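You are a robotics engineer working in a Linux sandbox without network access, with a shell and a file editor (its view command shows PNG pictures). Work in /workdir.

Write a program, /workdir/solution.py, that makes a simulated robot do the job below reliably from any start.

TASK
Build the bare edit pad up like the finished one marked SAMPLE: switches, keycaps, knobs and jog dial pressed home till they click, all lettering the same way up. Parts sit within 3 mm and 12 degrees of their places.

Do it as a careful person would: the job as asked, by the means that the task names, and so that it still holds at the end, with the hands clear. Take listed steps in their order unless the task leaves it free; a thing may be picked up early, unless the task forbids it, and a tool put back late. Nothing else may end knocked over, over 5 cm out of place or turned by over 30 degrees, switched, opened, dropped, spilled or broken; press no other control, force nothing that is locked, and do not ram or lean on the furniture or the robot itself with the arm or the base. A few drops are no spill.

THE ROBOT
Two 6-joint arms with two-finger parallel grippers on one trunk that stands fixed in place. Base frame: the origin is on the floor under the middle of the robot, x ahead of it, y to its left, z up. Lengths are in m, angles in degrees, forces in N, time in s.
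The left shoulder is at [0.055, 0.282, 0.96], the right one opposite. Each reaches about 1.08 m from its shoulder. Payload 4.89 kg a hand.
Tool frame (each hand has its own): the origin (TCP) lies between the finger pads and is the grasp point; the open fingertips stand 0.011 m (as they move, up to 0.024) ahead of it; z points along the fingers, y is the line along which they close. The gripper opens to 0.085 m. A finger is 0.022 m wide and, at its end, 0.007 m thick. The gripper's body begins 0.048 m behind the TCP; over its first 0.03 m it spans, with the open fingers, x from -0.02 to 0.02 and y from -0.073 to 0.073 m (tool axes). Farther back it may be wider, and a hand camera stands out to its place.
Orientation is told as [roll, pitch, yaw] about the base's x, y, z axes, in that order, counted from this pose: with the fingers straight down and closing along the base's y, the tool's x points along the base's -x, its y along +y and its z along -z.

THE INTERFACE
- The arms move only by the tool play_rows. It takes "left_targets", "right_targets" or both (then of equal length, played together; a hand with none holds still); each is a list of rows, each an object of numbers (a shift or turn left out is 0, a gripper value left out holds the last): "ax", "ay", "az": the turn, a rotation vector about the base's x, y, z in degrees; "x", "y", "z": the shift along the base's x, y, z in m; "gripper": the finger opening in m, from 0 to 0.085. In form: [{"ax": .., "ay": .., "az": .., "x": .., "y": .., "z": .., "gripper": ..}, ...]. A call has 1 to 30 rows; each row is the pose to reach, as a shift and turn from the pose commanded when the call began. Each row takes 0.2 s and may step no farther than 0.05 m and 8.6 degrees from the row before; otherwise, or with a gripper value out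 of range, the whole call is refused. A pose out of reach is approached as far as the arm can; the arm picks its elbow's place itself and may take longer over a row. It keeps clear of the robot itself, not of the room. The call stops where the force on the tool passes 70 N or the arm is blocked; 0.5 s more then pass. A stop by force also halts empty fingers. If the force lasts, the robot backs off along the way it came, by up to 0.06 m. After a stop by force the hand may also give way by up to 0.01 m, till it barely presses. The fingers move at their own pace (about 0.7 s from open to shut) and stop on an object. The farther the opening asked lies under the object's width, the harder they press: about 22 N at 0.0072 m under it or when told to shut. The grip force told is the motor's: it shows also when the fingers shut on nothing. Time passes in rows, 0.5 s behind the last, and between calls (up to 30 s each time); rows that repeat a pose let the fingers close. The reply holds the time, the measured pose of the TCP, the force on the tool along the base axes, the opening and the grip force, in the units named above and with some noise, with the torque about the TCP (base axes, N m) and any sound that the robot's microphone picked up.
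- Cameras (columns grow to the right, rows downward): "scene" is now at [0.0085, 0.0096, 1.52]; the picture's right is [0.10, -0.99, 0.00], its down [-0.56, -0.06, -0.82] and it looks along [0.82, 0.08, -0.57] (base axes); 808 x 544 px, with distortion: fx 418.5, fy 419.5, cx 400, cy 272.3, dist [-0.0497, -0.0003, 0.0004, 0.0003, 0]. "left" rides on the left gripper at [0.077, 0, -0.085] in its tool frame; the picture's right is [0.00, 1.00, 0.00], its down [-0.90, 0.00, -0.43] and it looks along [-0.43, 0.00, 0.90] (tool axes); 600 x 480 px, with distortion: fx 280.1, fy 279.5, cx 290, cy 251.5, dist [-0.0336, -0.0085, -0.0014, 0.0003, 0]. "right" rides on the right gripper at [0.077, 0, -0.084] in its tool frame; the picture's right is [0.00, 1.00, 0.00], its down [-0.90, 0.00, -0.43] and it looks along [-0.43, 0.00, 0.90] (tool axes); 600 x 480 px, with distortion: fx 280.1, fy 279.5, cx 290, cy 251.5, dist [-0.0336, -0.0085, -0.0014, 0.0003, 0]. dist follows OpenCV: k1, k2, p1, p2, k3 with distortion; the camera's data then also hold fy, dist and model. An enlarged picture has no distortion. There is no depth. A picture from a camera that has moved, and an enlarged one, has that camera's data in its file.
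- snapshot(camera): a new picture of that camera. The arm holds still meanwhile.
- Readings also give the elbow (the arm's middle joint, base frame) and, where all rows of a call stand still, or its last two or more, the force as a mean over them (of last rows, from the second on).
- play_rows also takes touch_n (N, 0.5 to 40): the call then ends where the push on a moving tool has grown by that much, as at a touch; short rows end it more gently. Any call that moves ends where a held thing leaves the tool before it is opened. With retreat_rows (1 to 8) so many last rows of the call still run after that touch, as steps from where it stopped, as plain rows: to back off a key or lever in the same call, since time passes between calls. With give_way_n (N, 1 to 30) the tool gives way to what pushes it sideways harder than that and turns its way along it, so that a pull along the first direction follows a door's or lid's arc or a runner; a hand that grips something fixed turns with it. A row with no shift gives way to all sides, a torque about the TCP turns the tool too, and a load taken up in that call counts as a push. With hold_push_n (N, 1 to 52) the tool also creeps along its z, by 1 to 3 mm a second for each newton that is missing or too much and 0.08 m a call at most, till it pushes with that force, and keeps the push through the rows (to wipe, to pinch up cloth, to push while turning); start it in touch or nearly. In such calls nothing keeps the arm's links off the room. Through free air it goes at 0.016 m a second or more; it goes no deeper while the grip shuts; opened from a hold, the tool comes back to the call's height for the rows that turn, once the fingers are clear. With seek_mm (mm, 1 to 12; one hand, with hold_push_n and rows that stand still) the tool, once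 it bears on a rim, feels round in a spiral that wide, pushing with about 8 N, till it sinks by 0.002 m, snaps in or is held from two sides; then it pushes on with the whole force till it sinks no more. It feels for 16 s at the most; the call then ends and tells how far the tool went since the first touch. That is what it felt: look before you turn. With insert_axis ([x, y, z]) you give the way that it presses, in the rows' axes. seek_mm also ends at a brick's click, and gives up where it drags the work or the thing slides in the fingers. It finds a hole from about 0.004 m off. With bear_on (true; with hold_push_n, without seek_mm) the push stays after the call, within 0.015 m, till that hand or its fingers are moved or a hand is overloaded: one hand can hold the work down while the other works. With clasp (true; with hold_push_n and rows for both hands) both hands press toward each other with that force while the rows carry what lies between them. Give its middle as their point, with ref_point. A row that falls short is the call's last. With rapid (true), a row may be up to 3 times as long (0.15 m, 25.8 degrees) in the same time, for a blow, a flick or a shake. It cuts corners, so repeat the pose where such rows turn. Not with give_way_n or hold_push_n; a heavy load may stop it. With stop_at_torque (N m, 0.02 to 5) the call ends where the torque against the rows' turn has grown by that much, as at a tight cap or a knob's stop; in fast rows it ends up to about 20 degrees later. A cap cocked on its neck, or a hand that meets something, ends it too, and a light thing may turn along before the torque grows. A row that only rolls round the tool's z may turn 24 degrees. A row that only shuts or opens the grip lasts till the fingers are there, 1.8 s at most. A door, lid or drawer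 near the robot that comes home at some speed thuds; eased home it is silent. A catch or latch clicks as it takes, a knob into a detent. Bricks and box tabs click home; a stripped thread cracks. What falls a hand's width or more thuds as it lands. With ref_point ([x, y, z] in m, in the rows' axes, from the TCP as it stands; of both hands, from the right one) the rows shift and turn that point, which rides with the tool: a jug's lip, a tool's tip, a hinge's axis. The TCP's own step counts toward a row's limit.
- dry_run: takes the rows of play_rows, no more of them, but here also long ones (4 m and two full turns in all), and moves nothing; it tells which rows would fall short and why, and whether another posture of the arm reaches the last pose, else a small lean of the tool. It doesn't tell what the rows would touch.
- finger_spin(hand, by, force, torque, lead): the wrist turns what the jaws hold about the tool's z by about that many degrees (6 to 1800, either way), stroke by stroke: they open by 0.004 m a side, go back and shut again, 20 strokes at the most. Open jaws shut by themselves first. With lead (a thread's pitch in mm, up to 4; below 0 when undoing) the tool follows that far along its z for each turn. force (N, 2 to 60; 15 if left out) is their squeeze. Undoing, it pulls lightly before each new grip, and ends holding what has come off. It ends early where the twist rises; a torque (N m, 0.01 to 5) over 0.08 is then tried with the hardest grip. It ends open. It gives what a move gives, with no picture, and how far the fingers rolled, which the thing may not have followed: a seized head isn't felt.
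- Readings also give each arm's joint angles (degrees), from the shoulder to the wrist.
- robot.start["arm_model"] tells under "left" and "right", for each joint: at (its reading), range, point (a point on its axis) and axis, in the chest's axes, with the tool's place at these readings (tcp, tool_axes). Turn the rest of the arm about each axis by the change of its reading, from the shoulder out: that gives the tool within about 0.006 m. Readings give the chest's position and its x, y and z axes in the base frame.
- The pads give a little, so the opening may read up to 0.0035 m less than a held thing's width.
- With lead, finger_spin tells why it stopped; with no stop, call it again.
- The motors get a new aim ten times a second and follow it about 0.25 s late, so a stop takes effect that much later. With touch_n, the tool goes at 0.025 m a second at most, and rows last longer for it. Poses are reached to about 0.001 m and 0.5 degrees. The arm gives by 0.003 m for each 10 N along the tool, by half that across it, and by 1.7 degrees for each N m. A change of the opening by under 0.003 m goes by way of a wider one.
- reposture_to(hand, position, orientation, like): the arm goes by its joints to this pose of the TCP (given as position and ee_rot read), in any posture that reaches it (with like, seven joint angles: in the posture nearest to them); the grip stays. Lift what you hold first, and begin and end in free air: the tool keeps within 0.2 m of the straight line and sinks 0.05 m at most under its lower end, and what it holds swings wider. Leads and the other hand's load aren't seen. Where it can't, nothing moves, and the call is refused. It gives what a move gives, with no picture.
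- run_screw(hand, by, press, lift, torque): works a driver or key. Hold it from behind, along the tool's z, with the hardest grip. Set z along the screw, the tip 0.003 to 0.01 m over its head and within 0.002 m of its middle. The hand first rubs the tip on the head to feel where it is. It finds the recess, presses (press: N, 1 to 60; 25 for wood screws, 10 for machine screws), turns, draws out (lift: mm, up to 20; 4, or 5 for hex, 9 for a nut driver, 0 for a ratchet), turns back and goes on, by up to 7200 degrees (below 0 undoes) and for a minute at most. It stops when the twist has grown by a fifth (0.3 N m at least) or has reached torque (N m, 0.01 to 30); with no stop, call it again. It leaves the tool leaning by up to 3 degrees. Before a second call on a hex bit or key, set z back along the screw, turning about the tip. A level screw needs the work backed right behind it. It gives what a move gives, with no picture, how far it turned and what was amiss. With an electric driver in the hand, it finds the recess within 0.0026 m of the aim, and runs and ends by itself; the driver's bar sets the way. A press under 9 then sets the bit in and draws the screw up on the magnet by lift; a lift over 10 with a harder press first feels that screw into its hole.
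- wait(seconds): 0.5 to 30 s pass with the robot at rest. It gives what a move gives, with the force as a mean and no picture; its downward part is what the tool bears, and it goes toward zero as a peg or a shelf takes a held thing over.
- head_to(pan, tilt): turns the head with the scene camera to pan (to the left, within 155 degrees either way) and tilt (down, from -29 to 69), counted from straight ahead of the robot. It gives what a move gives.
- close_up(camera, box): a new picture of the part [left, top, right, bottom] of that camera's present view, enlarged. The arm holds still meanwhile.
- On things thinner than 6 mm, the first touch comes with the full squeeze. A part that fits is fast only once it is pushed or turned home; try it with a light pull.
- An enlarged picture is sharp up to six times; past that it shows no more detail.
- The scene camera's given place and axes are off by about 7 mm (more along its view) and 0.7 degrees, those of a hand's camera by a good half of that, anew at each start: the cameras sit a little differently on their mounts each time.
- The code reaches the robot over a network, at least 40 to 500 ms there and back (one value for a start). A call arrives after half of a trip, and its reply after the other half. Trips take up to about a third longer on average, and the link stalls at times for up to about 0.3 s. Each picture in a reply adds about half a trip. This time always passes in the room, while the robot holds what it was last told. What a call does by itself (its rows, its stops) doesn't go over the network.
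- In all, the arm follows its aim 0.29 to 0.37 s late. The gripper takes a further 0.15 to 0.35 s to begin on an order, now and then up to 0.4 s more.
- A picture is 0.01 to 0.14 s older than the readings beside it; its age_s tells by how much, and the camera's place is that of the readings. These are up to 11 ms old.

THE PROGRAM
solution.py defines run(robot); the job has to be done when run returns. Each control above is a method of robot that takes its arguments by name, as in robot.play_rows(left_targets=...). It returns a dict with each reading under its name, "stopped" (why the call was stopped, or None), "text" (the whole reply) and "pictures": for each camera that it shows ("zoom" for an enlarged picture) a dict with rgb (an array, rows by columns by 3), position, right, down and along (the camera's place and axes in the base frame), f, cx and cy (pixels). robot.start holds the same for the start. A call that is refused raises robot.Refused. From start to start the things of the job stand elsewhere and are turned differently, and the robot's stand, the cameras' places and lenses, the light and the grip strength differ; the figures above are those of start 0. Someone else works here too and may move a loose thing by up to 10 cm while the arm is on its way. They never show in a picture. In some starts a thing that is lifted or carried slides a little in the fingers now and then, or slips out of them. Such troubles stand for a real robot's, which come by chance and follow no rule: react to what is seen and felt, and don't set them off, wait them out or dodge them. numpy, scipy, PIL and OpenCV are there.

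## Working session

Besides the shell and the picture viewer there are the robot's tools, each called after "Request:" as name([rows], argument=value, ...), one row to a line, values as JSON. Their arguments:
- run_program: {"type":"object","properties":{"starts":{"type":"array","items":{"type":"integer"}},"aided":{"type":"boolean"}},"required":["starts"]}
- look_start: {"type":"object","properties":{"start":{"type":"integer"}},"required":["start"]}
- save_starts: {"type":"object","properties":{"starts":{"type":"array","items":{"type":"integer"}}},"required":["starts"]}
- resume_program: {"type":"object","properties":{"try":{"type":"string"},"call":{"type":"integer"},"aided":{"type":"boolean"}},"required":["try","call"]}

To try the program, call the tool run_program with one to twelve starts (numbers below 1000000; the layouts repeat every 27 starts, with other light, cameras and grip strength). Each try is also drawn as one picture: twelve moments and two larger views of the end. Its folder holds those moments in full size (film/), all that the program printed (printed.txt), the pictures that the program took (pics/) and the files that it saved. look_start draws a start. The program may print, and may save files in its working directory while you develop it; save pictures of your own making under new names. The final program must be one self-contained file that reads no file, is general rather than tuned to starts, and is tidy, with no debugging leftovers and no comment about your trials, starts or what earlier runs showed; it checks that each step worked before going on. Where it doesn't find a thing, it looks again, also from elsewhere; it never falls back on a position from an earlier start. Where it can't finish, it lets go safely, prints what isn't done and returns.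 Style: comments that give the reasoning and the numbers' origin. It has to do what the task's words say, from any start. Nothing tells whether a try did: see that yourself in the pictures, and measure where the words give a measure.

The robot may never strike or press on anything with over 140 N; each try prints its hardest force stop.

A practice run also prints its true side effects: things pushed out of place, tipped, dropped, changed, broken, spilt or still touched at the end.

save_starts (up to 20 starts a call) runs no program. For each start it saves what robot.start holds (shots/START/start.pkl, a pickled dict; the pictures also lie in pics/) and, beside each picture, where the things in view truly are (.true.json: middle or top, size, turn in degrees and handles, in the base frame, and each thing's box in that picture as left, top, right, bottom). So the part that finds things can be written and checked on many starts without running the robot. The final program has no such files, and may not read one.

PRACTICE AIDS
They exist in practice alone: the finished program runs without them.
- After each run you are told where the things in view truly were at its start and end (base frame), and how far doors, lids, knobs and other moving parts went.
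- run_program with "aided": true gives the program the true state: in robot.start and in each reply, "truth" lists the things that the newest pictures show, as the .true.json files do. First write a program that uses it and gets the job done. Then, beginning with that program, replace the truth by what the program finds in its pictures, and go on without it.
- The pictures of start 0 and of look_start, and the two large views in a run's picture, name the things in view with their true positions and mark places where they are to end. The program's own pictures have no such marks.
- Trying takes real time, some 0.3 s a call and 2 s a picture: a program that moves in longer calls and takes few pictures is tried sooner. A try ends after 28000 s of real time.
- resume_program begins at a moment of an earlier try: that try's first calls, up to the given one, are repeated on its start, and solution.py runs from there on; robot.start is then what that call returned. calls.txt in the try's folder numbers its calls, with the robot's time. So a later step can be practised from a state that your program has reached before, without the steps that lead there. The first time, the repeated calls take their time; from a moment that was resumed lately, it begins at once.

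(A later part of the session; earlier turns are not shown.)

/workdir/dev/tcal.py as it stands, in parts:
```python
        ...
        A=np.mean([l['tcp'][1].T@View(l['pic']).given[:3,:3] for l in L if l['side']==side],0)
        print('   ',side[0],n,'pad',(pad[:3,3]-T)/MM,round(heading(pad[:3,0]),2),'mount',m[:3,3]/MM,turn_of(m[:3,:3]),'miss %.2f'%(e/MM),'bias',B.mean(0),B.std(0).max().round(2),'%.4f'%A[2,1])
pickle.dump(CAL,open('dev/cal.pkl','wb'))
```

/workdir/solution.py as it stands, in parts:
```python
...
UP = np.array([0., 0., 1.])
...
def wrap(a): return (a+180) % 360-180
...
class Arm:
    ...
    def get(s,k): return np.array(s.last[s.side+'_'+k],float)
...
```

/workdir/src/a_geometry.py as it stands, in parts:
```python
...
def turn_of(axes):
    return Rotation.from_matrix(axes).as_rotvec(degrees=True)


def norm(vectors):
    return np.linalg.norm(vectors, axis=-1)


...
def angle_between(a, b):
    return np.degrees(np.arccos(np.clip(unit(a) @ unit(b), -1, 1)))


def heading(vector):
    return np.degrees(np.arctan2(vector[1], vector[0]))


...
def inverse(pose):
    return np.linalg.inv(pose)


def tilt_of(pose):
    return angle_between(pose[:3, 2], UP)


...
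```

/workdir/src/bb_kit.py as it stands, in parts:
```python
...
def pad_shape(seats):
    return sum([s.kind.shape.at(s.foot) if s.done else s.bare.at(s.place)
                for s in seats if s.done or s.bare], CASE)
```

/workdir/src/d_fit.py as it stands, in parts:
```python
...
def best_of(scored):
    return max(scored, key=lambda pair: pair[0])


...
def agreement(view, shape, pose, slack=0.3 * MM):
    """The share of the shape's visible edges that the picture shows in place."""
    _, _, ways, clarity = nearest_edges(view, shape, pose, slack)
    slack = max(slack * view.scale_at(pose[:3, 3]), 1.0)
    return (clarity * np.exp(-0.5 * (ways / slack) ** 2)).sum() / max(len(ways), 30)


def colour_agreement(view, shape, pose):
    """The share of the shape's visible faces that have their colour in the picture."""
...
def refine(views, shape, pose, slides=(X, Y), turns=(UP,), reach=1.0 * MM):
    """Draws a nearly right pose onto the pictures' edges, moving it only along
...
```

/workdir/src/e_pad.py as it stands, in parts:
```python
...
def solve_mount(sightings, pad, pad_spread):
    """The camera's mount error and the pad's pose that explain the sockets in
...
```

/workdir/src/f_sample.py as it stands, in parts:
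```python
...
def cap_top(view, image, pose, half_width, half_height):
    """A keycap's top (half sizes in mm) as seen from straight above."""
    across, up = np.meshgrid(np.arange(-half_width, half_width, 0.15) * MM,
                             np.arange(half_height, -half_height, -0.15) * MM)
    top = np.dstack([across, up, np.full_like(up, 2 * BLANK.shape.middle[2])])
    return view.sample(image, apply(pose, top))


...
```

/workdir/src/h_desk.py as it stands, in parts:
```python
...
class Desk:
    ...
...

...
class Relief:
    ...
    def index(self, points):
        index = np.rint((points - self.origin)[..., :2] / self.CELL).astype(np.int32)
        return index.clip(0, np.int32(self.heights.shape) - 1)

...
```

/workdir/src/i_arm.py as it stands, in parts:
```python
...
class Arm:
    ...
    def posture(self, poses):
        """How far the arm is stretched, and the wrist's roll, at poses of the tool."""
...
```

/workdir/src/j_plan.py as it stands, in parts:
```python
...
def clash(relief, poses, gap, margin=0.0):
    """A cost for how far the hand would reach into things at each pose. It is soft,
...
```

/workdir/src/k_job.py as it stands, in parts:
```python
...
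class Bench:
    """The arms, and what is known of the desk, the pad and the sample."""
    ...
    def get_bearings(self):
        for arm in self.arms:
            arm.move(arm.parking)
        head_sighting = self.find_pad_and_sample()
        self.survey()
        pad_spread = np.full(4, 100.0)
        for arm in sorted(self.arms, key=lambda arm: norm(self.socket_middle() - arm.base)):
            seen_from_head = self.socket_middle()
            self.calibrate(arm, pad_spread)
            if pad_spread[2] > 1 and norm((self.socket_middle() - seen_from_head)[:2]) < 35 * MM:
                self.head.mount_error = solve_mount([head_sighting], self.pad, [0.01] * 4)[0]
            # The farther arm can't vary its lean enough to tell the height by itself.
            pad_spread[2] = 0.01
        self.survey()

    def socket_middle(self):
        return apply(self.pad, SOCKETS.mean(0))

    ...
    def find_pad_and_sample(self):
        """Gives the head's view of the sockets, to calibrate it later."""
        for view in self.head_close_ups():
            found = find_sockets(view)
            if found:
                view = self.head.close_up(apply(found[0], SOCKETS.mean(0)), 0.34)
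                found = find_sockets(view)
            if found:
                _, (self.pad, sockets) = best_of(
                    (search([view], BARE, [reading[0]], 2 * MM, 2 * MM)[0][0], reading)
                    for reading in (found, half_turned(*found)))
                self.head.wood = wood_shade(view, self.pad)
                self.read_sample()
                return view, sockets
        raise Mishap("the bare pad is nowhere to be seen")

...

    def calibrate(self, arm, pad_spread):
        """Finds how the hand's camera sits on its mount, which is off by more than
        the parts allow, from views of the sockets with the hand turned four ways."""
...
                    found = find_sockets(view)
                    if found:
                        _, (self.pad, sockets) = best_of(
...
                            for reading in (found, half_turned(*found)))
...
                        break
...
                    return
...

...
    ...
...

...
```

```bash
        for attempt in range(4):
            sightings = []
            for distance, wish in ((0.3, (0, 0)), (0.2, (-100, 0)), (0.2, (0, 30)),
                                   (0.2, (100, 0))):
                self.look_at(self.socket_middle(), distance + 0.02 * attempt, arm, wish=wish)
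                for width in (0.15, 0.36):
                    view = arm.camera.close_up(self.socket_middle(), width)
                    found = find_sockets(view)
                    if found:
                        _, (self.pad, sockets) = best_of(
                            (reading[0][:3, 0] @ self.pad[:3, 0], reading)
                            for reading in (found, half_turned(*found)))
                        self.pad[2, 3] = self.desk.height + PAD_HEIGHT
                        sightings.append((view, sockets))
                        break
            if len(sightings) >= (4 if attempt < 2 else 3):
                mount_error, pad, miss = solve_mount(sightings, self.pad, pad_spread)
                # A larger miss means that the pad was moved between the views.
                if miss < 1.0 * MM:
                    arm.camera.mount_error, self.pad = mount_error, pad
                    arm.camera.wood = wood_shade(arm.camera.snapshot(), pad)
                    self.desk.set_height(pad)
                    return
        raise Mishap("the %s camera can't be calibrated" % arm.side)

    def survey(self):
        """Maps the desk anew from the head."""
        self.use(None)
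        self.robot.head_to(pan=float(heading(self.pad[:3, 3])), tilt=41)
        self.head.snapshot()
        self.desk = Desk(self.pad)
        for y in (-0.45, -0.15, 0.15, 0.45):
            self.desk.add(self.head.close_up(self.pad[:3, 3] + [-0.02, y, 0], 0.55), self.pad)
        self.desk.find_edge()

    def relief(self, left_out=()):
        return Relief(self.desk, [(pad_shape(self.seats), self.pad), (SAMPLE_ROOM, self.sample)],
                      left_out)

    def use(self, arm):
        """Only one arm works at a time; the other one waits beside the trunk."""
        if self.arm not in (arm, None):
            self.travel(self.arm.parking)
        self.arm = arm

    def travel(self, goal, gap=None, load=np.zeros((0, 3))):
        """Takes the working arm to a pose, as high as the hand and its `load` (points
        in the tool's frame) must go to pass 15 mm over all that is on the way."""
        arm = self.arm
        way = [arm.aim] + arm.way_between(arm.aim, goal)
        halfway = [(a + b) / 2 for a, b in zip(way, way[1:])]
        points, relief = np.vstack([*hand_points(arm.gap), load]), self.relief()
        lifts = [(relief.depths(apply(pose, points), widened=True).max() + 15 * MM, pose)
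                 for pose in way[1:-1] + halfway]
        height = max([pose[2, 3] + lift for lift, pose in lifts if lift > 0], default=0)
        corners = [arm.aim]
        for pose in [arm.drawn_in(shifted(p, UP * max(height - p[2, 3], 0))) for p in way] + [goal]:
            if not np.allclose(pose, corners[-1], atol=1e-5):
                corners.append(pose)
        rows = [row for a, b in zip(corners, corners[1:]) for row in arm.way_between(a, b)]
        reply = arm.play(rows or [goal], gap)
        if reply["stopped"] or not np.allclose(arm.aim, goal, atol=1e-4):
            raise Mishap("the arm didn't arrive: %s" % reply["stopped"])

    def look_at(self, point, distance=LOOK, arm=None, **wishes):
        """Brings a hand's camera over a point; the working arm's, if it can go there."""
        relief, options = self.relief(), []
        for each in [arm] if arm else self.arms:
            cost, pose = viewpoint(each, relief, point, distance, **wishes)
            options.append((-cost - (each is not self.arm), each, pose))
        merit, arm, pose = best_of(options)
        if not np.isfinite(merit):
            raise Mishap("no hand can look there")
        self.use(arm)
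        self.travel(pose, gap=0.06)
        return arm.camera

    def follow_pad(self, view, anywhere=False):
        """Fits the pad anew, since presses nudge it and someone may have moved it.
        Tells whether the picture shows it."""
        shape = pad_shape(self.seats)
        yaws, step = (range(0, 360, 4), 4 * MM) if anywhere else ([0], 3 * MM)
        _, rough = best_of(search([view], shape, [spun(self.pad, yaw) for yaw in yaws], 0.13, step))
        starts = [self.pad]
        if norm(apply(rough, SHAFTS) - apply(self.pad, SHAFTS)).max() > 1 * MM:
            near = [spun(rough, yaw) for yaw in np.arange(-4, 4.1, 0.8)]
            starts.append(best_of(search([view], shape, near, 6 * MM, 1 * MM))[1])
        poses = [refine([view], shape, start, reach=1.5 * MM) for start in starts]
        score, pose = best_of((agreement(view, shape, pose), pose) for pose in poses)
        if score > 0.6:
            self.pad = pose
        return score > 0.6

    def seek_pad(self, load=np.zeros((0, 3))):
        """Looks for the pad from where the hand is, then from higher up and elsewhere."""
        eyes = []
        for distance in (None, 0.3, 0.3, 0.36):
            if distance:
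                _, pose = viewpoint(self.arm, self.relief(), self.pad[:3, 3], distance, eyes)
                self.travel(pose, load=load)
            view = self.arm.camera.snapshot()
            view.hide(apply(self.arm.tool, load))
            if self.follow_pad(view) or self.follow_pad(view, anywhere=True):
                self.desk.add(view, self.pad)
                return
            eyes.append(view.eye)
        raise Mishap("the pad is out of sight")

    def candidates(self, kind, passed):
        """The likely places of a loose part, best first, without those `passed`."""
        fitted = [apply(self.pad, s.place) for s in self.seats if s.done and s.kind is kind]
        places = []
        for score, place in self.desk.likely_places(kind):
            ground = place - UP * Desk.PART_MIDDLE
            if (top_of(SAMPLE_ROOM.planes[0], self.sample, ground) < 60 * MM
                    and all(norm((place - other)[:2]) > 14 * MM for other in fitted + passed)):
                on_pad = top_of(CASE.planes[0], self.pad, ground) > 0
                places.append((score - 0.3 * on_pad - 0.3 * norm(place - self.pad[:3, 3]), place))
        return [place for _, place in sorted(places, key=lambda pair: -pair[0])]

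    def examine(self, kind, place):
        """The pose of a loose part of this kind near a place, from two sides; or None."""
        views, heights = [], self.desk.height + kind.shape.middle[2] + np.arange(0, 46, 3) * MM
        for _ in range(2):
            camera = self.look_at(place, other_eyes=[view.eye for view in views],
                                  arm=self.arm if views else None)
            self.desk.add(camera.snapshot(), self.pad)
            views.append(camera.close_up(place, 0.07 + 1.6 * kind.width))
            score, place = locate(views, kind, place, heights if views[1:] else [place[2]])
            if score < 0.2:
                return None
        quality, pose = fit_part(views, kind, place, self.desk.height)
        if quality < FAIR_FIT or any(
                s.done and s.kind is kind and norm(apply(self.pad, s.foot) - pose[:3, 3]) < 5 * MM
                for s in self.seats):
            return None
        if kind.lettering is not None and tilt_of(pose) < UPRIGHT:
            correlation, pose = lettering_up(views, kind, pose)
            if correlation < 0.45:
                return None
        if kind.grip_step < 90 and tilt_of(pose) > UPRIGHT:
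            pose = spun(pose, heading(pose[2, :2]))  # so that its y is level
        return pose

    def find(self, kind, guess=None):
        """Looks at the likely places in turn. If the part isn't there, it maps the
        desk anew: first from the head, then also from the hands."""
        for thoroughness in range(3):
            if thoroughness:
                self.survey()
            if thoroughness == 2:
                for y, x in itertools.product((0.4, 0.2, 0, -0.2, -0.4), (-0.08, 0.1)):
                    with suppress(Mishap):
                        camera = self.look_at(self.pad[:3, 3] + [x, y, 0], 0.25)
                        self.desk.add(camera.snapshot(), self.pad)
            passed = []
            for _ in range(5 + 3 * thoroughness):
                places = [guess] if guess is not None else self.candidates(kind, passed)
                if not places:
                    break
                with suppress(Mishap):
                    pose = self.examine(kind, places[0])
                    if pose is not None:
                        return pose
                passed, guess = passed + places[:guess is None], None
        return None


# ----------------------------------------------------------------------------
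# Building up the pad
# ----------------------------------------------------------------------------

class Builder:
    FEEL = 5    # N; a touch that ends a move toward the desk or the pad
    PRESS = 12  # N; the parts click at 5 to 8, and round ones slide in the fingers from 15

    def __init__(self, bench):
        self.bench = bench
        self.kind = self.hold = None  # what the working hand holds, and how

    @property
    def arm(self):
        return self.bench.arm

    @property
    def load(self):
        return apply(inverse(self.hold), self.kind.shape.corners)

    def build(self):
        bench = self.bench
        for _ in range(3):
            for seat in bench.seats:
                if not seat.done and (seat.under is None or seat.under.done):
                    self.fill(seat)
            if all(seat.done for seat in bench.seats):
                break

    def fill(self, seat):
        bench, guess = self.bench, None
        for _ in range(8):
            pose = bench.find(seat.kind, guess)
            if pose is None:
                return
            guess = apply(pose, seat.kind.shape.middle)
            try:
                grasp = self.choose_grasp(seat, pose)
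                self.pick(seat.kind, pose, grasp)
                if grasp.spots is None:
                    self.insert(seat)
                    seat.done = True
                    return
                guess = self.set_down(grasp.spots, grasp.outlook)
            except Mishap as mishap:
                print("%s: %s; trying again" % (seat.kind.name, mishap))
                guess = self.let_go(guess)

    def choose_grasp(self, seat, pose):
        bench, kind = self.bench, seat.kind
        relief = bench.relief([(kind.shape, pose)])
        seating = seating_grasps(bench.arms, relief, bench.pad, seat)
        seated = seat_poses(bench.pad, seat)
        best = cheapest_grasp(seating if tilt_of(pose) < UPRIGHT else [], relief, kind, pose, seated)
        spots = bench.desk.free_spots(kind, bench.pad[:3, 3] - 0.1 * X)
        if seating and len(spots) and best[0] > seating[0][0] + DETOUR:
            shifting = shifting_grasps(bench.arms, relief, kind, pose, spots, seating)
            best = min(best, cheapest_grasp(shifting, relief, kind, pose, seated),
                       key=lambda pair: pair[0])
        if best[1] is None:
            raise Mishap("it is out of reach")
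        return best[1]

    def pick(self, kind, pose, grasp):
        bench, arm, shape = self.bench, grasp.arm, kind.shape
        bench.use(arm)
        bench.travel(shifted(pose @ grasp.hold, UP * HOVER), kind.width + OPENING)
        view = arm.camera.close_up(apply(pose, shape.middle), 0.04 + kind.width)
        pose = refine([view], shape, pose, reach=1.5 * MM)
        if agreement(view, shape, pose) < 0.45:
            raise Mishap("it is no longer where it was")
        goal = pose @ grasp.hold
        above = shifted(goal, UP * np.ptp(apply(pose, shape.corners)[:, 2]))
        arm.move(above)
        arm.settle(above)
        arm.move(goal, touch_n=self.FEEL)
        if norm((arm.tool - goal)[:3, 3]) > 3 * MM:
            raise Mishap("the fingers met something")
        arm.settle(goal)
        arm.set_gap(0)
        # The fingers centre the part between them; across them it stays where it was.
        self.kind, self.hold = kind, grasp.hold @ pose_of((inverse(goal) @ arm.tool)[:3, 3] * [1, 0, 1])
        self.check_grip()
        arm.move(shifted(arm.aim, UP * HOVER))
        self.check_grip()

    def check_grip(self):
        if abs(self.arm.gap - self.kind.width) > 2.5 * MM:
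            raise Mishap("it isn't held properly")

    def check_hold(self, view):
        """Whether the part still sits in the fingers as it was gripped."""
        self.check_grip()

    def carry(self, targets, outlook, height):
        """Brings the held part over the best of its possible poses, which it gives."""
        cost, target = best_target(self.arm, self.bench.relief(), self.kind, self.hold,
                                   targets, outlook, self.arm.aim)
        if not np.isfinite(cost):
            raise Mishap("its place is out of reach")
        self.bench.travel(shifted(target @ self.hold, UP * height), load=self.load)
        self.check_grip()
        return target

    def insert(self, seat):
        bench, arm, kind = self.bench, self.arm, seat.kind
        for _ in range(3):
            target = self.carry(seat_poses(bench.pad, seat), 0, HOVER)
            on_pad = inverse(bench.pad) @ target
            bench.seek_pad(self.load)
            if np.allclose(bench.pad @ on_pad, target, atol=[0.05, 0.05, 0.05, 3 * MM]):
                break
        ready = UP * (kind.stroke + 3 * MM)
        if arm.move(shifted(bench.pad @ on_pad @ self.hold, ready), touch_n=self.FEEL)["stopped"]:
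            raise Mishap("it met something over its place")
        view = arm.camera.close_up(target[:3, 3] + 25 * MM * arm.tool[:3, 0], 0.13)
        self.check_hold(view)
        view.hide(apply(arm.tool, self.load))
        if not bench.follow_pad(view) or norm((bench.pad @ on_pad - target)[:3, 3]) > 4 * MM:
            raise Mishap("the pad has moved")
        goal = bench.pad @ on_pad @ self.hold
        clicked = False
        for offset in np.array([(0, 0, 0), X, -X, Y, -Y]) * 1.2 * MM:
            start = shifted(goal, ready + offset)
            arm.move(start)
            arm.settle(start)
            clicked = self.press(ready[2])
            if clicked:
                break
        self.release()
        if not self.is_home(seat) or not clicked:
            raise Mishap("it didn't go home")

    def press(self, depth):
        """Presses straight down; tells whether it clicked. The rows go on past home,
        because the arm gives by some 0.45 mm for each newton."""
        arm = self.arm
        depths = np.arange(2 * MM, depth + 0.7 * MM * self.PRESS, 2 * MM)
        reply = arm.play([shifted(arm.aim, -UP * d) for d in depths], touch_n=self.PRESS)
        return "snap" in reply["text"]

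    def is_home(self, seat):
        return True

    def set_down(self, spots, outlook):
        """Gives the place where the part now lies."""
        arm, shape = self.arm, self.kind.shape
        target = self.carry(spots, outlook, 20 * MM)
        arm.move(shifted(target @ self.hold, -UP * MM), touch_n=self.FEEL / 2)
        self.release()
        return apply(target, shape.middle)

    def release(self):
        self.arm.set_gap(max(self.kind.width, self.arm.gap) + OPENING)
        self.kind = self.hold = None
        self.arm.move(self.arm.drawn_in(shifted(self.arm.aim, UP * HOVER)))

    def let_go(self, guess):
        """After a mishap: gets the hand clear, and puts what it still holds on the desk.
        Gives the place where the part is likely to be."""
        arm, kind = self.arm, self.kind
        if kind:
            guess = apply(arm.tool @ inverse(self.hold), kind.shape.middle)
            guess[2] = self.bench.desk.height + Desk.PART_MIDDLE
        arm.move(arm.drawn_in(shifted(arm.aim, UP * HOVER)))
        if kind and arm.gap > 4 * MM:
            spots = self.bench.desk.free_spots(kind, guess, 30)
            axes = (arm.tool @ inverse(self.hold))[:3, :3]
            poses = np.array([shifted(kind.shape.resting(turn(UP * yaw) @ axes), spot)
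                              for spot in spots for yaw in range(0, 360, 30)])
            guess = self.set_down(poses, 2 * norm(poses[:, :3, 3] - guess))
        self.kind = self.hold = None
        return guess


def run(robot):
    bench = Bench(robot)
    try:
        bench.get_bearings()
        Builder(bench).build()
    except (Mishap, robot.Refused) as trouble:
        print("Stopped:", trouble)
    with suppress(Mishap, robot.Refused):
        bench.use(None)
    missing = [seat.kind.name for seat in bench.seats if not seat.done]
    print("Not done: " + ", ".join(missing) if missing else "The pad is built up.")
EOF
python - <<'EOF'
import re
def sub(f,a,b):
    s=open('/workdir/src/'+f).read(); assert a in s,(f,a); open('/workdir/src/'+f,'w').write(s.replace(a,b))
sub('a_geometry.py','import itertools\n','import itertools\nfrom contextlib import suppress\n')
sub('c_view.py','''        for corners in screens:
            outline = self.project(corners).clip(-9999, 9999).astype(np.int32)
            cv2.fillConvexPoly(self.unhidden, cv2.convexHull(outline), 0)
''','''        for corners in screens:
            self.hide(corners)

    def hide(self, corners):
        if len(corners):
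            outline = cv2.convexHull(self.project(corners).clip(-9999, 9999).astype(np.int32))
            cv2.fillConvexPoly(self.unhidden, outline, 0)
            cv2.polylines(self.unhidden, [outline], True, 0, 7)
''')
sub('h_desk.py','''    def add(self, view, pad):''','''    def set_height(self, pad):
        self.height = self.cells[..., 2] = pad[2, 3] - PAD_HEIGHT

    def add(self, view, pad):''')
sub('h_desk.py','''        self.height = pad[2, 3] - PAD_HEIGHT
        xs''','''        xs''')
sub('h_desk.py','''[self.height])
        self.cells = self.cells.reshape(len(xs), len(ys), 3)
''','''[0]).reshape(len(xs), len(ys), 3)
        self.set_height(pad)
''')
sub('g_parts.py','''under the second
''','''under the second
UPRIGHT = 10                     # a part tilted less than this stands on its foot
''')
EOF
python - <<'EOF'
import pickle
s=pickle.load(open('/workdir/shots/0/start.pkl','rb')); print(list(s.keys())); print(s['arm_model']['left']['point'][:2], s['chest position'])
EOF
grep -h -i -m3 "snap\b" runs/006_start0/printed.txt | cut -c1-600
```

```text
['stopped', 'text', 'clock', 'left_position', 'left_ee_rot', 'left_force', 'left_moment', 'left_finger_gap', 'left_finger_force', 'left_joint angles', 'left_elbow', 'right_position', 'right_ee_rot', 'right_force', 'right_moment', 'right_finger_gap', 'right_finger_force', 'right_joint angles', 'right_elbow', 'chest position', 'chest axes', 'head pan, tilt', 'pictures', 'arm_model']
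[[0.06, 0.42, 0.0], [0.0548, 0.2821, 0.0]] [-0.0, 0.0, 0.9599]
 push 0.1 [-0.4  0.2  0.6] F [-0.6  3.3  3.1] M [ 0.05  0.05 -0.03] gap 0.0156 22.1 t 28.9 heard: snap
 push 8.5 [ 0.1 -0.6  9.2] F [-0.4 -2.2  5.3] M [-0.02  0.02  0.04] gap 0.0176 21.8 t 70.6 heard: snap
```

```bash
cd /workdir && cat > dev/sub.py <<'EOF'
def sub(f,a,b,n=1):
    p='/workdir/src/'+f if '/' not in f else '/workdir/'+f
    s=open(p).read(); assert s.count(a)>=1,(f,a); assert n==0 or s.count(a)==n,(f,a,s.count(a)); open(p,'w').write(s.replace(a,b))
def between(f,a,b,new):
    p='/workdir/src/'+f if '/' not in f else '/workdir/'+f
    s=open(p).read(); i=s.index(a); j=s.index(b,i+1) if b else len(s); open(p,'w').write(s[:i]+new+s[j:])
EOF
python - <<'EOF'
exec(open('/workdir/dev/sub.py').read())
between('k_job.py','        pad_spread = np.full(4, 100.0)','    def socket_middle','''        seen_from_head = self.socket_middle()
        nearer, farther = sorted(self.arms, key=lambda arm: norm(seen_from_head - arm.base))
        self.calibrate(nearer, height_known=False)
        if norm((self.socket_middle() - seen_from_head)[:2]) < 35 * MM:  # or it was moved meanwhile
            self.head.mount_error = solve_mount([head_sighting], self.pad, [0.01] * 4)[0]
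        # The farther arm can't vary its lean enough to tell the height by itself.
        self.calibrate(farther, height_known=True)
        self.survey()

''')
sub('k_job.py','def calibrate(self, arm, pad_spread)','def calibrate(self, arm, height_known)')
sub('k_job.py','''                        self.pad[2, 3] = self.desk.height + PAD_HEIGHT
''','''                        if height_known:
                            self.pad[2, 3] = self.desk.height + PAD_HEIGHT
                        self.desk.set_height(self.pad)
''')
sub('k_job.py','''                mount_error, pad, miss = solve_mount(sightings, self.pad, pad_spread)
''','''                spread = [100, 100, 0.01 if height_known else 100, 100]
                mount_error, pad, miss = solve_mount(sightings, self.pad, spread)
''')
EOF
cat > dev/debug.py <<'EOF'

# ==== DEVELOPMENT HOOKS ====
import pickle, time, traceback
np.set_printoptions(suppress=True, precision=1, linewidth=250, legacy='1.25')
class _D: n = 0; clock = 0; views = []; bench = None; truth = None; f = None
def _log(*a):
    if _D.f is None: _D.f = open('log.txt', 'a')
    print('%4d %5.0f' % (_D.n, _D.clock), *a, file=_D.f, flush=True)
class _Proxy:
    def __init__(s, r): s.r = r; s.start = r.start; s.Refused = r.Refused
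    def __getattr__(s, name):
        def call(**kw):
            _D.n += 1
            reply = getattr(s.r, name)(**kw)
            _D.clock = reply.get('clock', _D.clock); _D.reply = reply
            heard = [l for l in reply['text'].splitlines() if 'heard' in l]
            if (reply['stopped'] and 'touch_n' not in kw) or heard: _log('   !', name, reply['stopped'], heard)
            return reply
        return call
def _p(pose): return 'None' if pose is None else '%s yaw %.1f tilt %.1f' % (pose[:3, 3] / MM, heading(pose[:3, 0]), tilt_of(pose))
def _hook(owner, name, after):
    old = getattr(owner, name) if owner else globals()[name]
    def new(*a, **k):
        t = time.process_time(); r = old(*a, **k); _D.dt = time.process_time() - t
        after(r, *a, **k); return r
    setattr(owner, name, new) if owner else globals().__setitem__(name, new)
def _view(v, cam, picture):
    v.n = _D.n; arm = getattr(cam, 'arm', None); B = getattr(_D, 'builder', None)
    _D.views.append(dict(n=_D.n, name=cam.name, pose=v.pose.copy(), wood=v.wood, focal=v.focal, centre=v.centre, dist=v.dist, tool=arm and arm.tool, gap=arm and arm.gap,
        hold=B and B.hold, kind=B and B.kind and B.kind.name, pad=_D.bench and _D.bench.pad, done=_D.bench and [s.done for s in _D.bench.seats]))
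_hook(Camera, 'view_of', _view); _hook(HandCamera, 'view_of', _view)
_hook(Bench, '__init__', lambda r, s, *a: setattr(_D, 'bench', s))
_hook(Builder, '__init__', lambda r, s, *a: setattr(_D, 'builder', s))
_hook(None, 'solve_mount', lambda r, s, *a: _log('mount', len(s), r[0][:3, 3] / MM, turn_of(r[0][:3, :3]), _p(r[1]), 'miss %.2f' % (r[2] / MM)))
_hook(Bench, 'read_sample', lambda r, s: _log('sample', _p(s.sample), [x.kind.name[:3] for x in s.seats[8:16]]))
_hook(Bench, 'survey', lambda r, s: _log('survey'))
_hook(None, 'locate', lambda r, views, kind, guess, h: (r[0] < .2 or len(views) > 1) and _log('  locate', kind.name, [v.n for v in views], '%.2f' % r[0], r[1] / MM, 'off', (r[1] - guess) / MM))
_hook(None, 'fit_part', lambda r, views, kind, *a: _log('  fit', kind.name, 'q %.2f' % r[0], _p(r[1]), ['%.2f %.2f' % (agreement(v, kind.shape, r[1]), colour_agreement(v, kind.shape, r[1])) for v in views], 'cpu %.1f' % _D.dt))
_hook(None, 'lettering_up', lambda r, views, kind, pose: _log('  letters', kind.name, ['%.2f' % np.mean([lettering_match(v, kind, spun(r[1], a)) for v in views]) for a in range(0, 360, 90)]))
def _grasp(r, options, relief, kind, pose, *a):
    if r[1]:
        t = pose @ r[1].hold
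        _log('  grasp', kind.name, 'cost %.1f' % r[0], r[1].arm.side, 'seat' if r[1].spots is None else 'DESK', 'slant %.0f' % angle_between(t[:3, 2], -UP), 'lean %.0f' % angle_between(r[1].hold[:3, 2], -UP), 'stretch %.3f roll %.0f' % r[1].arm.posture(t), 'clash %.1f' % clash(relief, t, kind.width + OPENING), 'cpu %.1f' % _D.dt)
_hook(None, 'cheapest_grasp', _grasp)
_old_settle = Arm.settle
def _settle(s, goal, *a, **k):
    e0 = (s.tool - goal)[:3, 3] / MM; n = _D.n; r = _old_settle(s, goal, *a, **k)
    _log('    settle', e0, '->', (s.tool - goal)[:3, 3] / MM, _D.n - n, 'rot', turn_of(s.tool[:3, :3] @ goal[:3, :3].T)); _D.goal = goal; return r
Arm.settle = _settle
_hook(Builder, 'pick', lambda r, s, kind, *a: _log('  picked', kind.name, 'gap %.1f' % (s.arm.gap / MM)))
_hook(Builder, 'press', lambda r, s, depth, *a, **k: _log('  press', s.kind.name, r, 'end', (s.arm.tool - _D.goal)[:3, 3] / MM + UP * depth / MM, _D.reply[s.arm.side + '_force']))
_old_follow = Bench.follow_pad
def _follow(s, view, *a, **k):
    old = s.pad; t = time.process_time(); r = _old_follow(s, view, *a, **k)
    _log('    pad', view.n, r, '%.2f' % agreement(view, pad_shape(s.seats), s.pad), 'moved', (s.pad - old)[:3, 3] / MM, '%.2f' % wrap(heading(s.pad[:3, 0]) - heading(old[:3, 0])), 'cpu %.1f' % (time.process_time() - t)); return r
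Bench.follow_pad = _follow
def _held(r, s, view):
    pose = s.arm.tool @ inverse(s.hold); x, y, z = s.arm.tool[:3, :3].T; sh = s.kind.shape
    one = refine([view], sh, pose, (x, y), ()); free = refine([view], sh, pose, (x, y, z), (y,))
    _log('    held', s.kind.name, view.n, '%.2f' % agreement(view, sh, pose), 'xy', (one - pose)[:3, 3] @ s.arm.tool[:3, :3] / MM, '%.2f' % agreement(view, sh, one),
         'free', (free - pose)[:3, 3] @ s.arm.tool[:3, :3] / MM, '%.1f' % (turn_of(free[:3, :3] @ pose[:3, :3].T) @ y), '%.2f' % agreement(view, sh, free))
_hook(Builder, 'check_hold', _held)
_hook(Builder, 'set_down', lambda r, s, *a: _log('  set down', r / MM))
_hook(Builder, 'fill', lambda r, s, seat: _log('SEAT', s.bench.seats.index(seat), seat.kind.name, seat.done))
_hook(Mishap, '__init__', lambda r, s, *a: _log('MISHAP', *a))
_run = run
def run(robot):
    t = time.time()
    try: _run(_Proxy(robot))
    except Exception: _log(traceback.format_exc()); print(traceback.format_exc()[-600:])
    b = _D.bench
    _log('END pad', _p(b.pad), 'real %.0f cpu %.0f' % (time.time() - t, time.process_time()))
    pickle.dump(dict(views=_D.views, letters=[(s.kind.name, s.kind.lettering) for s in b.seats[8:16]], sample=b.sample, desk=b.desk and b.desk.height), open('views.pkl', 'wb'))
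EOF
python - <<'EOF'
exec(open('/workdir/dev/sub.py').read())
between('f_sample.py','def lettering_up',None,'''def lettering_match(view, kind, pose):
    """How well a keycap's top correlates with the sample's, which was seen less sharply."""
    top = cv2.GaussianBlur(cap_top(view, view.logs, pose, 7.8, 4.7), (0, 0), 2)
    return cv2.matchTemplate(top, kind.lettering, cv2.TM_CCOEFF_NORMED).max()


def lettering_up(views, kind, pose):
    """Of a keycap's four quarter turns, the one whose lettering reads most like
    the sample's; gives (correlation, pose)."""
    return best_of((np.mean([lettering_match(view, kind, turned) for view in views]), turned)
                   for turned in (spun(pose, angle) for angle in range(0, 360, 90)))


''')
EOF
cat > dev/build.sh <<'EOF'
#!/bin/sh
cd /workdir; cat $(LC_ALL=C ls src/*.py) "$@" > solution.py; python -c "import solution" && wc -l solution.py
EOF
chmod +x dev/build.sh; dev/build.sh dev/debug.py; head -8 runs/008_start29/calls.txt | cut -c1-120
```

```text
1762 solution.py
1 2.7 s play_rows
2 5.2 s play_rows
3 6.5 s head_to
4 6.6 s snapshot
5 6.8 s close_up
6 7.1 s close_up
7 7.3 s close_up
8 7.5 s close_up
```

Request:
run_program(starts=[54])

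```text
start 54: the program ran to its end; ended at 18 s after 17 calls; force stops 0; side effects: none; picture: runs/010_start54/film.png
truly, at the start (base frame, m): bare edit pad middle [0.795, 0.15, 0.798], turned -90.0 degrees; key switch middle [0.829, 0.489, 0.787], turned -5.0 degrees; rec keycap middle [0.679, 0.133, 0.786], turned 155.0 degrees; key switch middle [0.835, 0.379, 0.787], turned 89.0 degrees; play keycap middle [0.693, -0.094, 0.786], turned 108.0 degrees; key switch middle [0.699, 0.108, 0.787], turned 127.0 degrees; stop keycap middle [0.762, -0.159, 0.786], turned 39.0 degrees; key switch middle [0.684, 0.231, 0.787], turned -164.0 degrees; loop keycap middle [0.706, -0.017, 0.786], turned -3.0 degrees; key switch middle [0.865, 0.505, 0.787], turned -91.0 degrees; undo keycap middle [0.897, 0.077, 0.786], turned -148.0 degrees; key switch middle [0.834, 0.44, 0.787], turned -120.0 degrees; mark keycap middle [0.882, 0.121, 0.786], turned -71.0 degrees; key switch middle [0.698, 0.038, 0.787], turned -173.0 degrees; solo keycap middle [0.669, -0.046, 0.786], turned 162.0 degrees; key switch middle [0.68, 0.176, 0.787], turned 45.0 degrees
truly, at the end (base frame, m): bare edit pad middle [0.795, 0.15, 0.798], turned -90.0 degrees; key switch middle [0.829, 0.489, 0.787], turned -5.0 degrees; rec keycap middle [0.679, 0.133, 0.786], turned 155.0 degrees; key switch middle [0.835, 0.379, 0.787], turned 89.0 degrees; play keycap middle [0.693, -0.094, 0.786], turned 108.0 degrees; key switch middle [0.699, 0.108, 0.787], turned 127.0 degrees; stop keycap middle [0.762, -0.159, 0.786], turned 39.0 degrees; key switch middle [0.684, 0.231, 0.787], turned -164.0 degrees; loop keycap middle [0.706, -0.017, 0.786], turned -3.0 degrees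; key switch middle [0.865, 0.505, 0.787], turned -91.0 degrees; undo keycap middle [0.897, 0.077, 0.786], turned -148.0 degrees; key switch middle [0.834, 0.44, 0.787], turned -120.0 degrees; mark keycap middle [0.882, 0.121, 0.786], turned -71.0 degrees; key switch middle [0.698, 0.038, 0.787], turned -173.0 degrees; solo keycap middle [0.669, -0.046, 0.786], turned 162.0 degrees; key switch middle [0.68, 0.176, 0.787], turned 45.0 degrees
 line 1404, in look_at
    cost, pose = viewpoint(each, relief, point, distance, **wishes)
                 ~~~~~~~~~^^^^^^^^^^^^^^^^^^^^^^^^^^^^^^^^^^^^^^^^^
  File "solution.py", line 1235, in viewpoint
    yaws, leans, swings, farther = lattice(range(-150, 151, 25), range(-10, 51, 10),
                                   ~~~~~~~^^^^^^^^^^^^^^^^^^^^^^^^^^^^^^^^^^^^^^^^^^
                                           (-15, 0, 15), (1, 1.2, 1.45, 1.8)).T
                                           ^^^^^^^^^^^^^^^^^^^^^^^^^^^^^^^^^^
TypeError: lattice() takes 3 positional arguments but 4 were given
```

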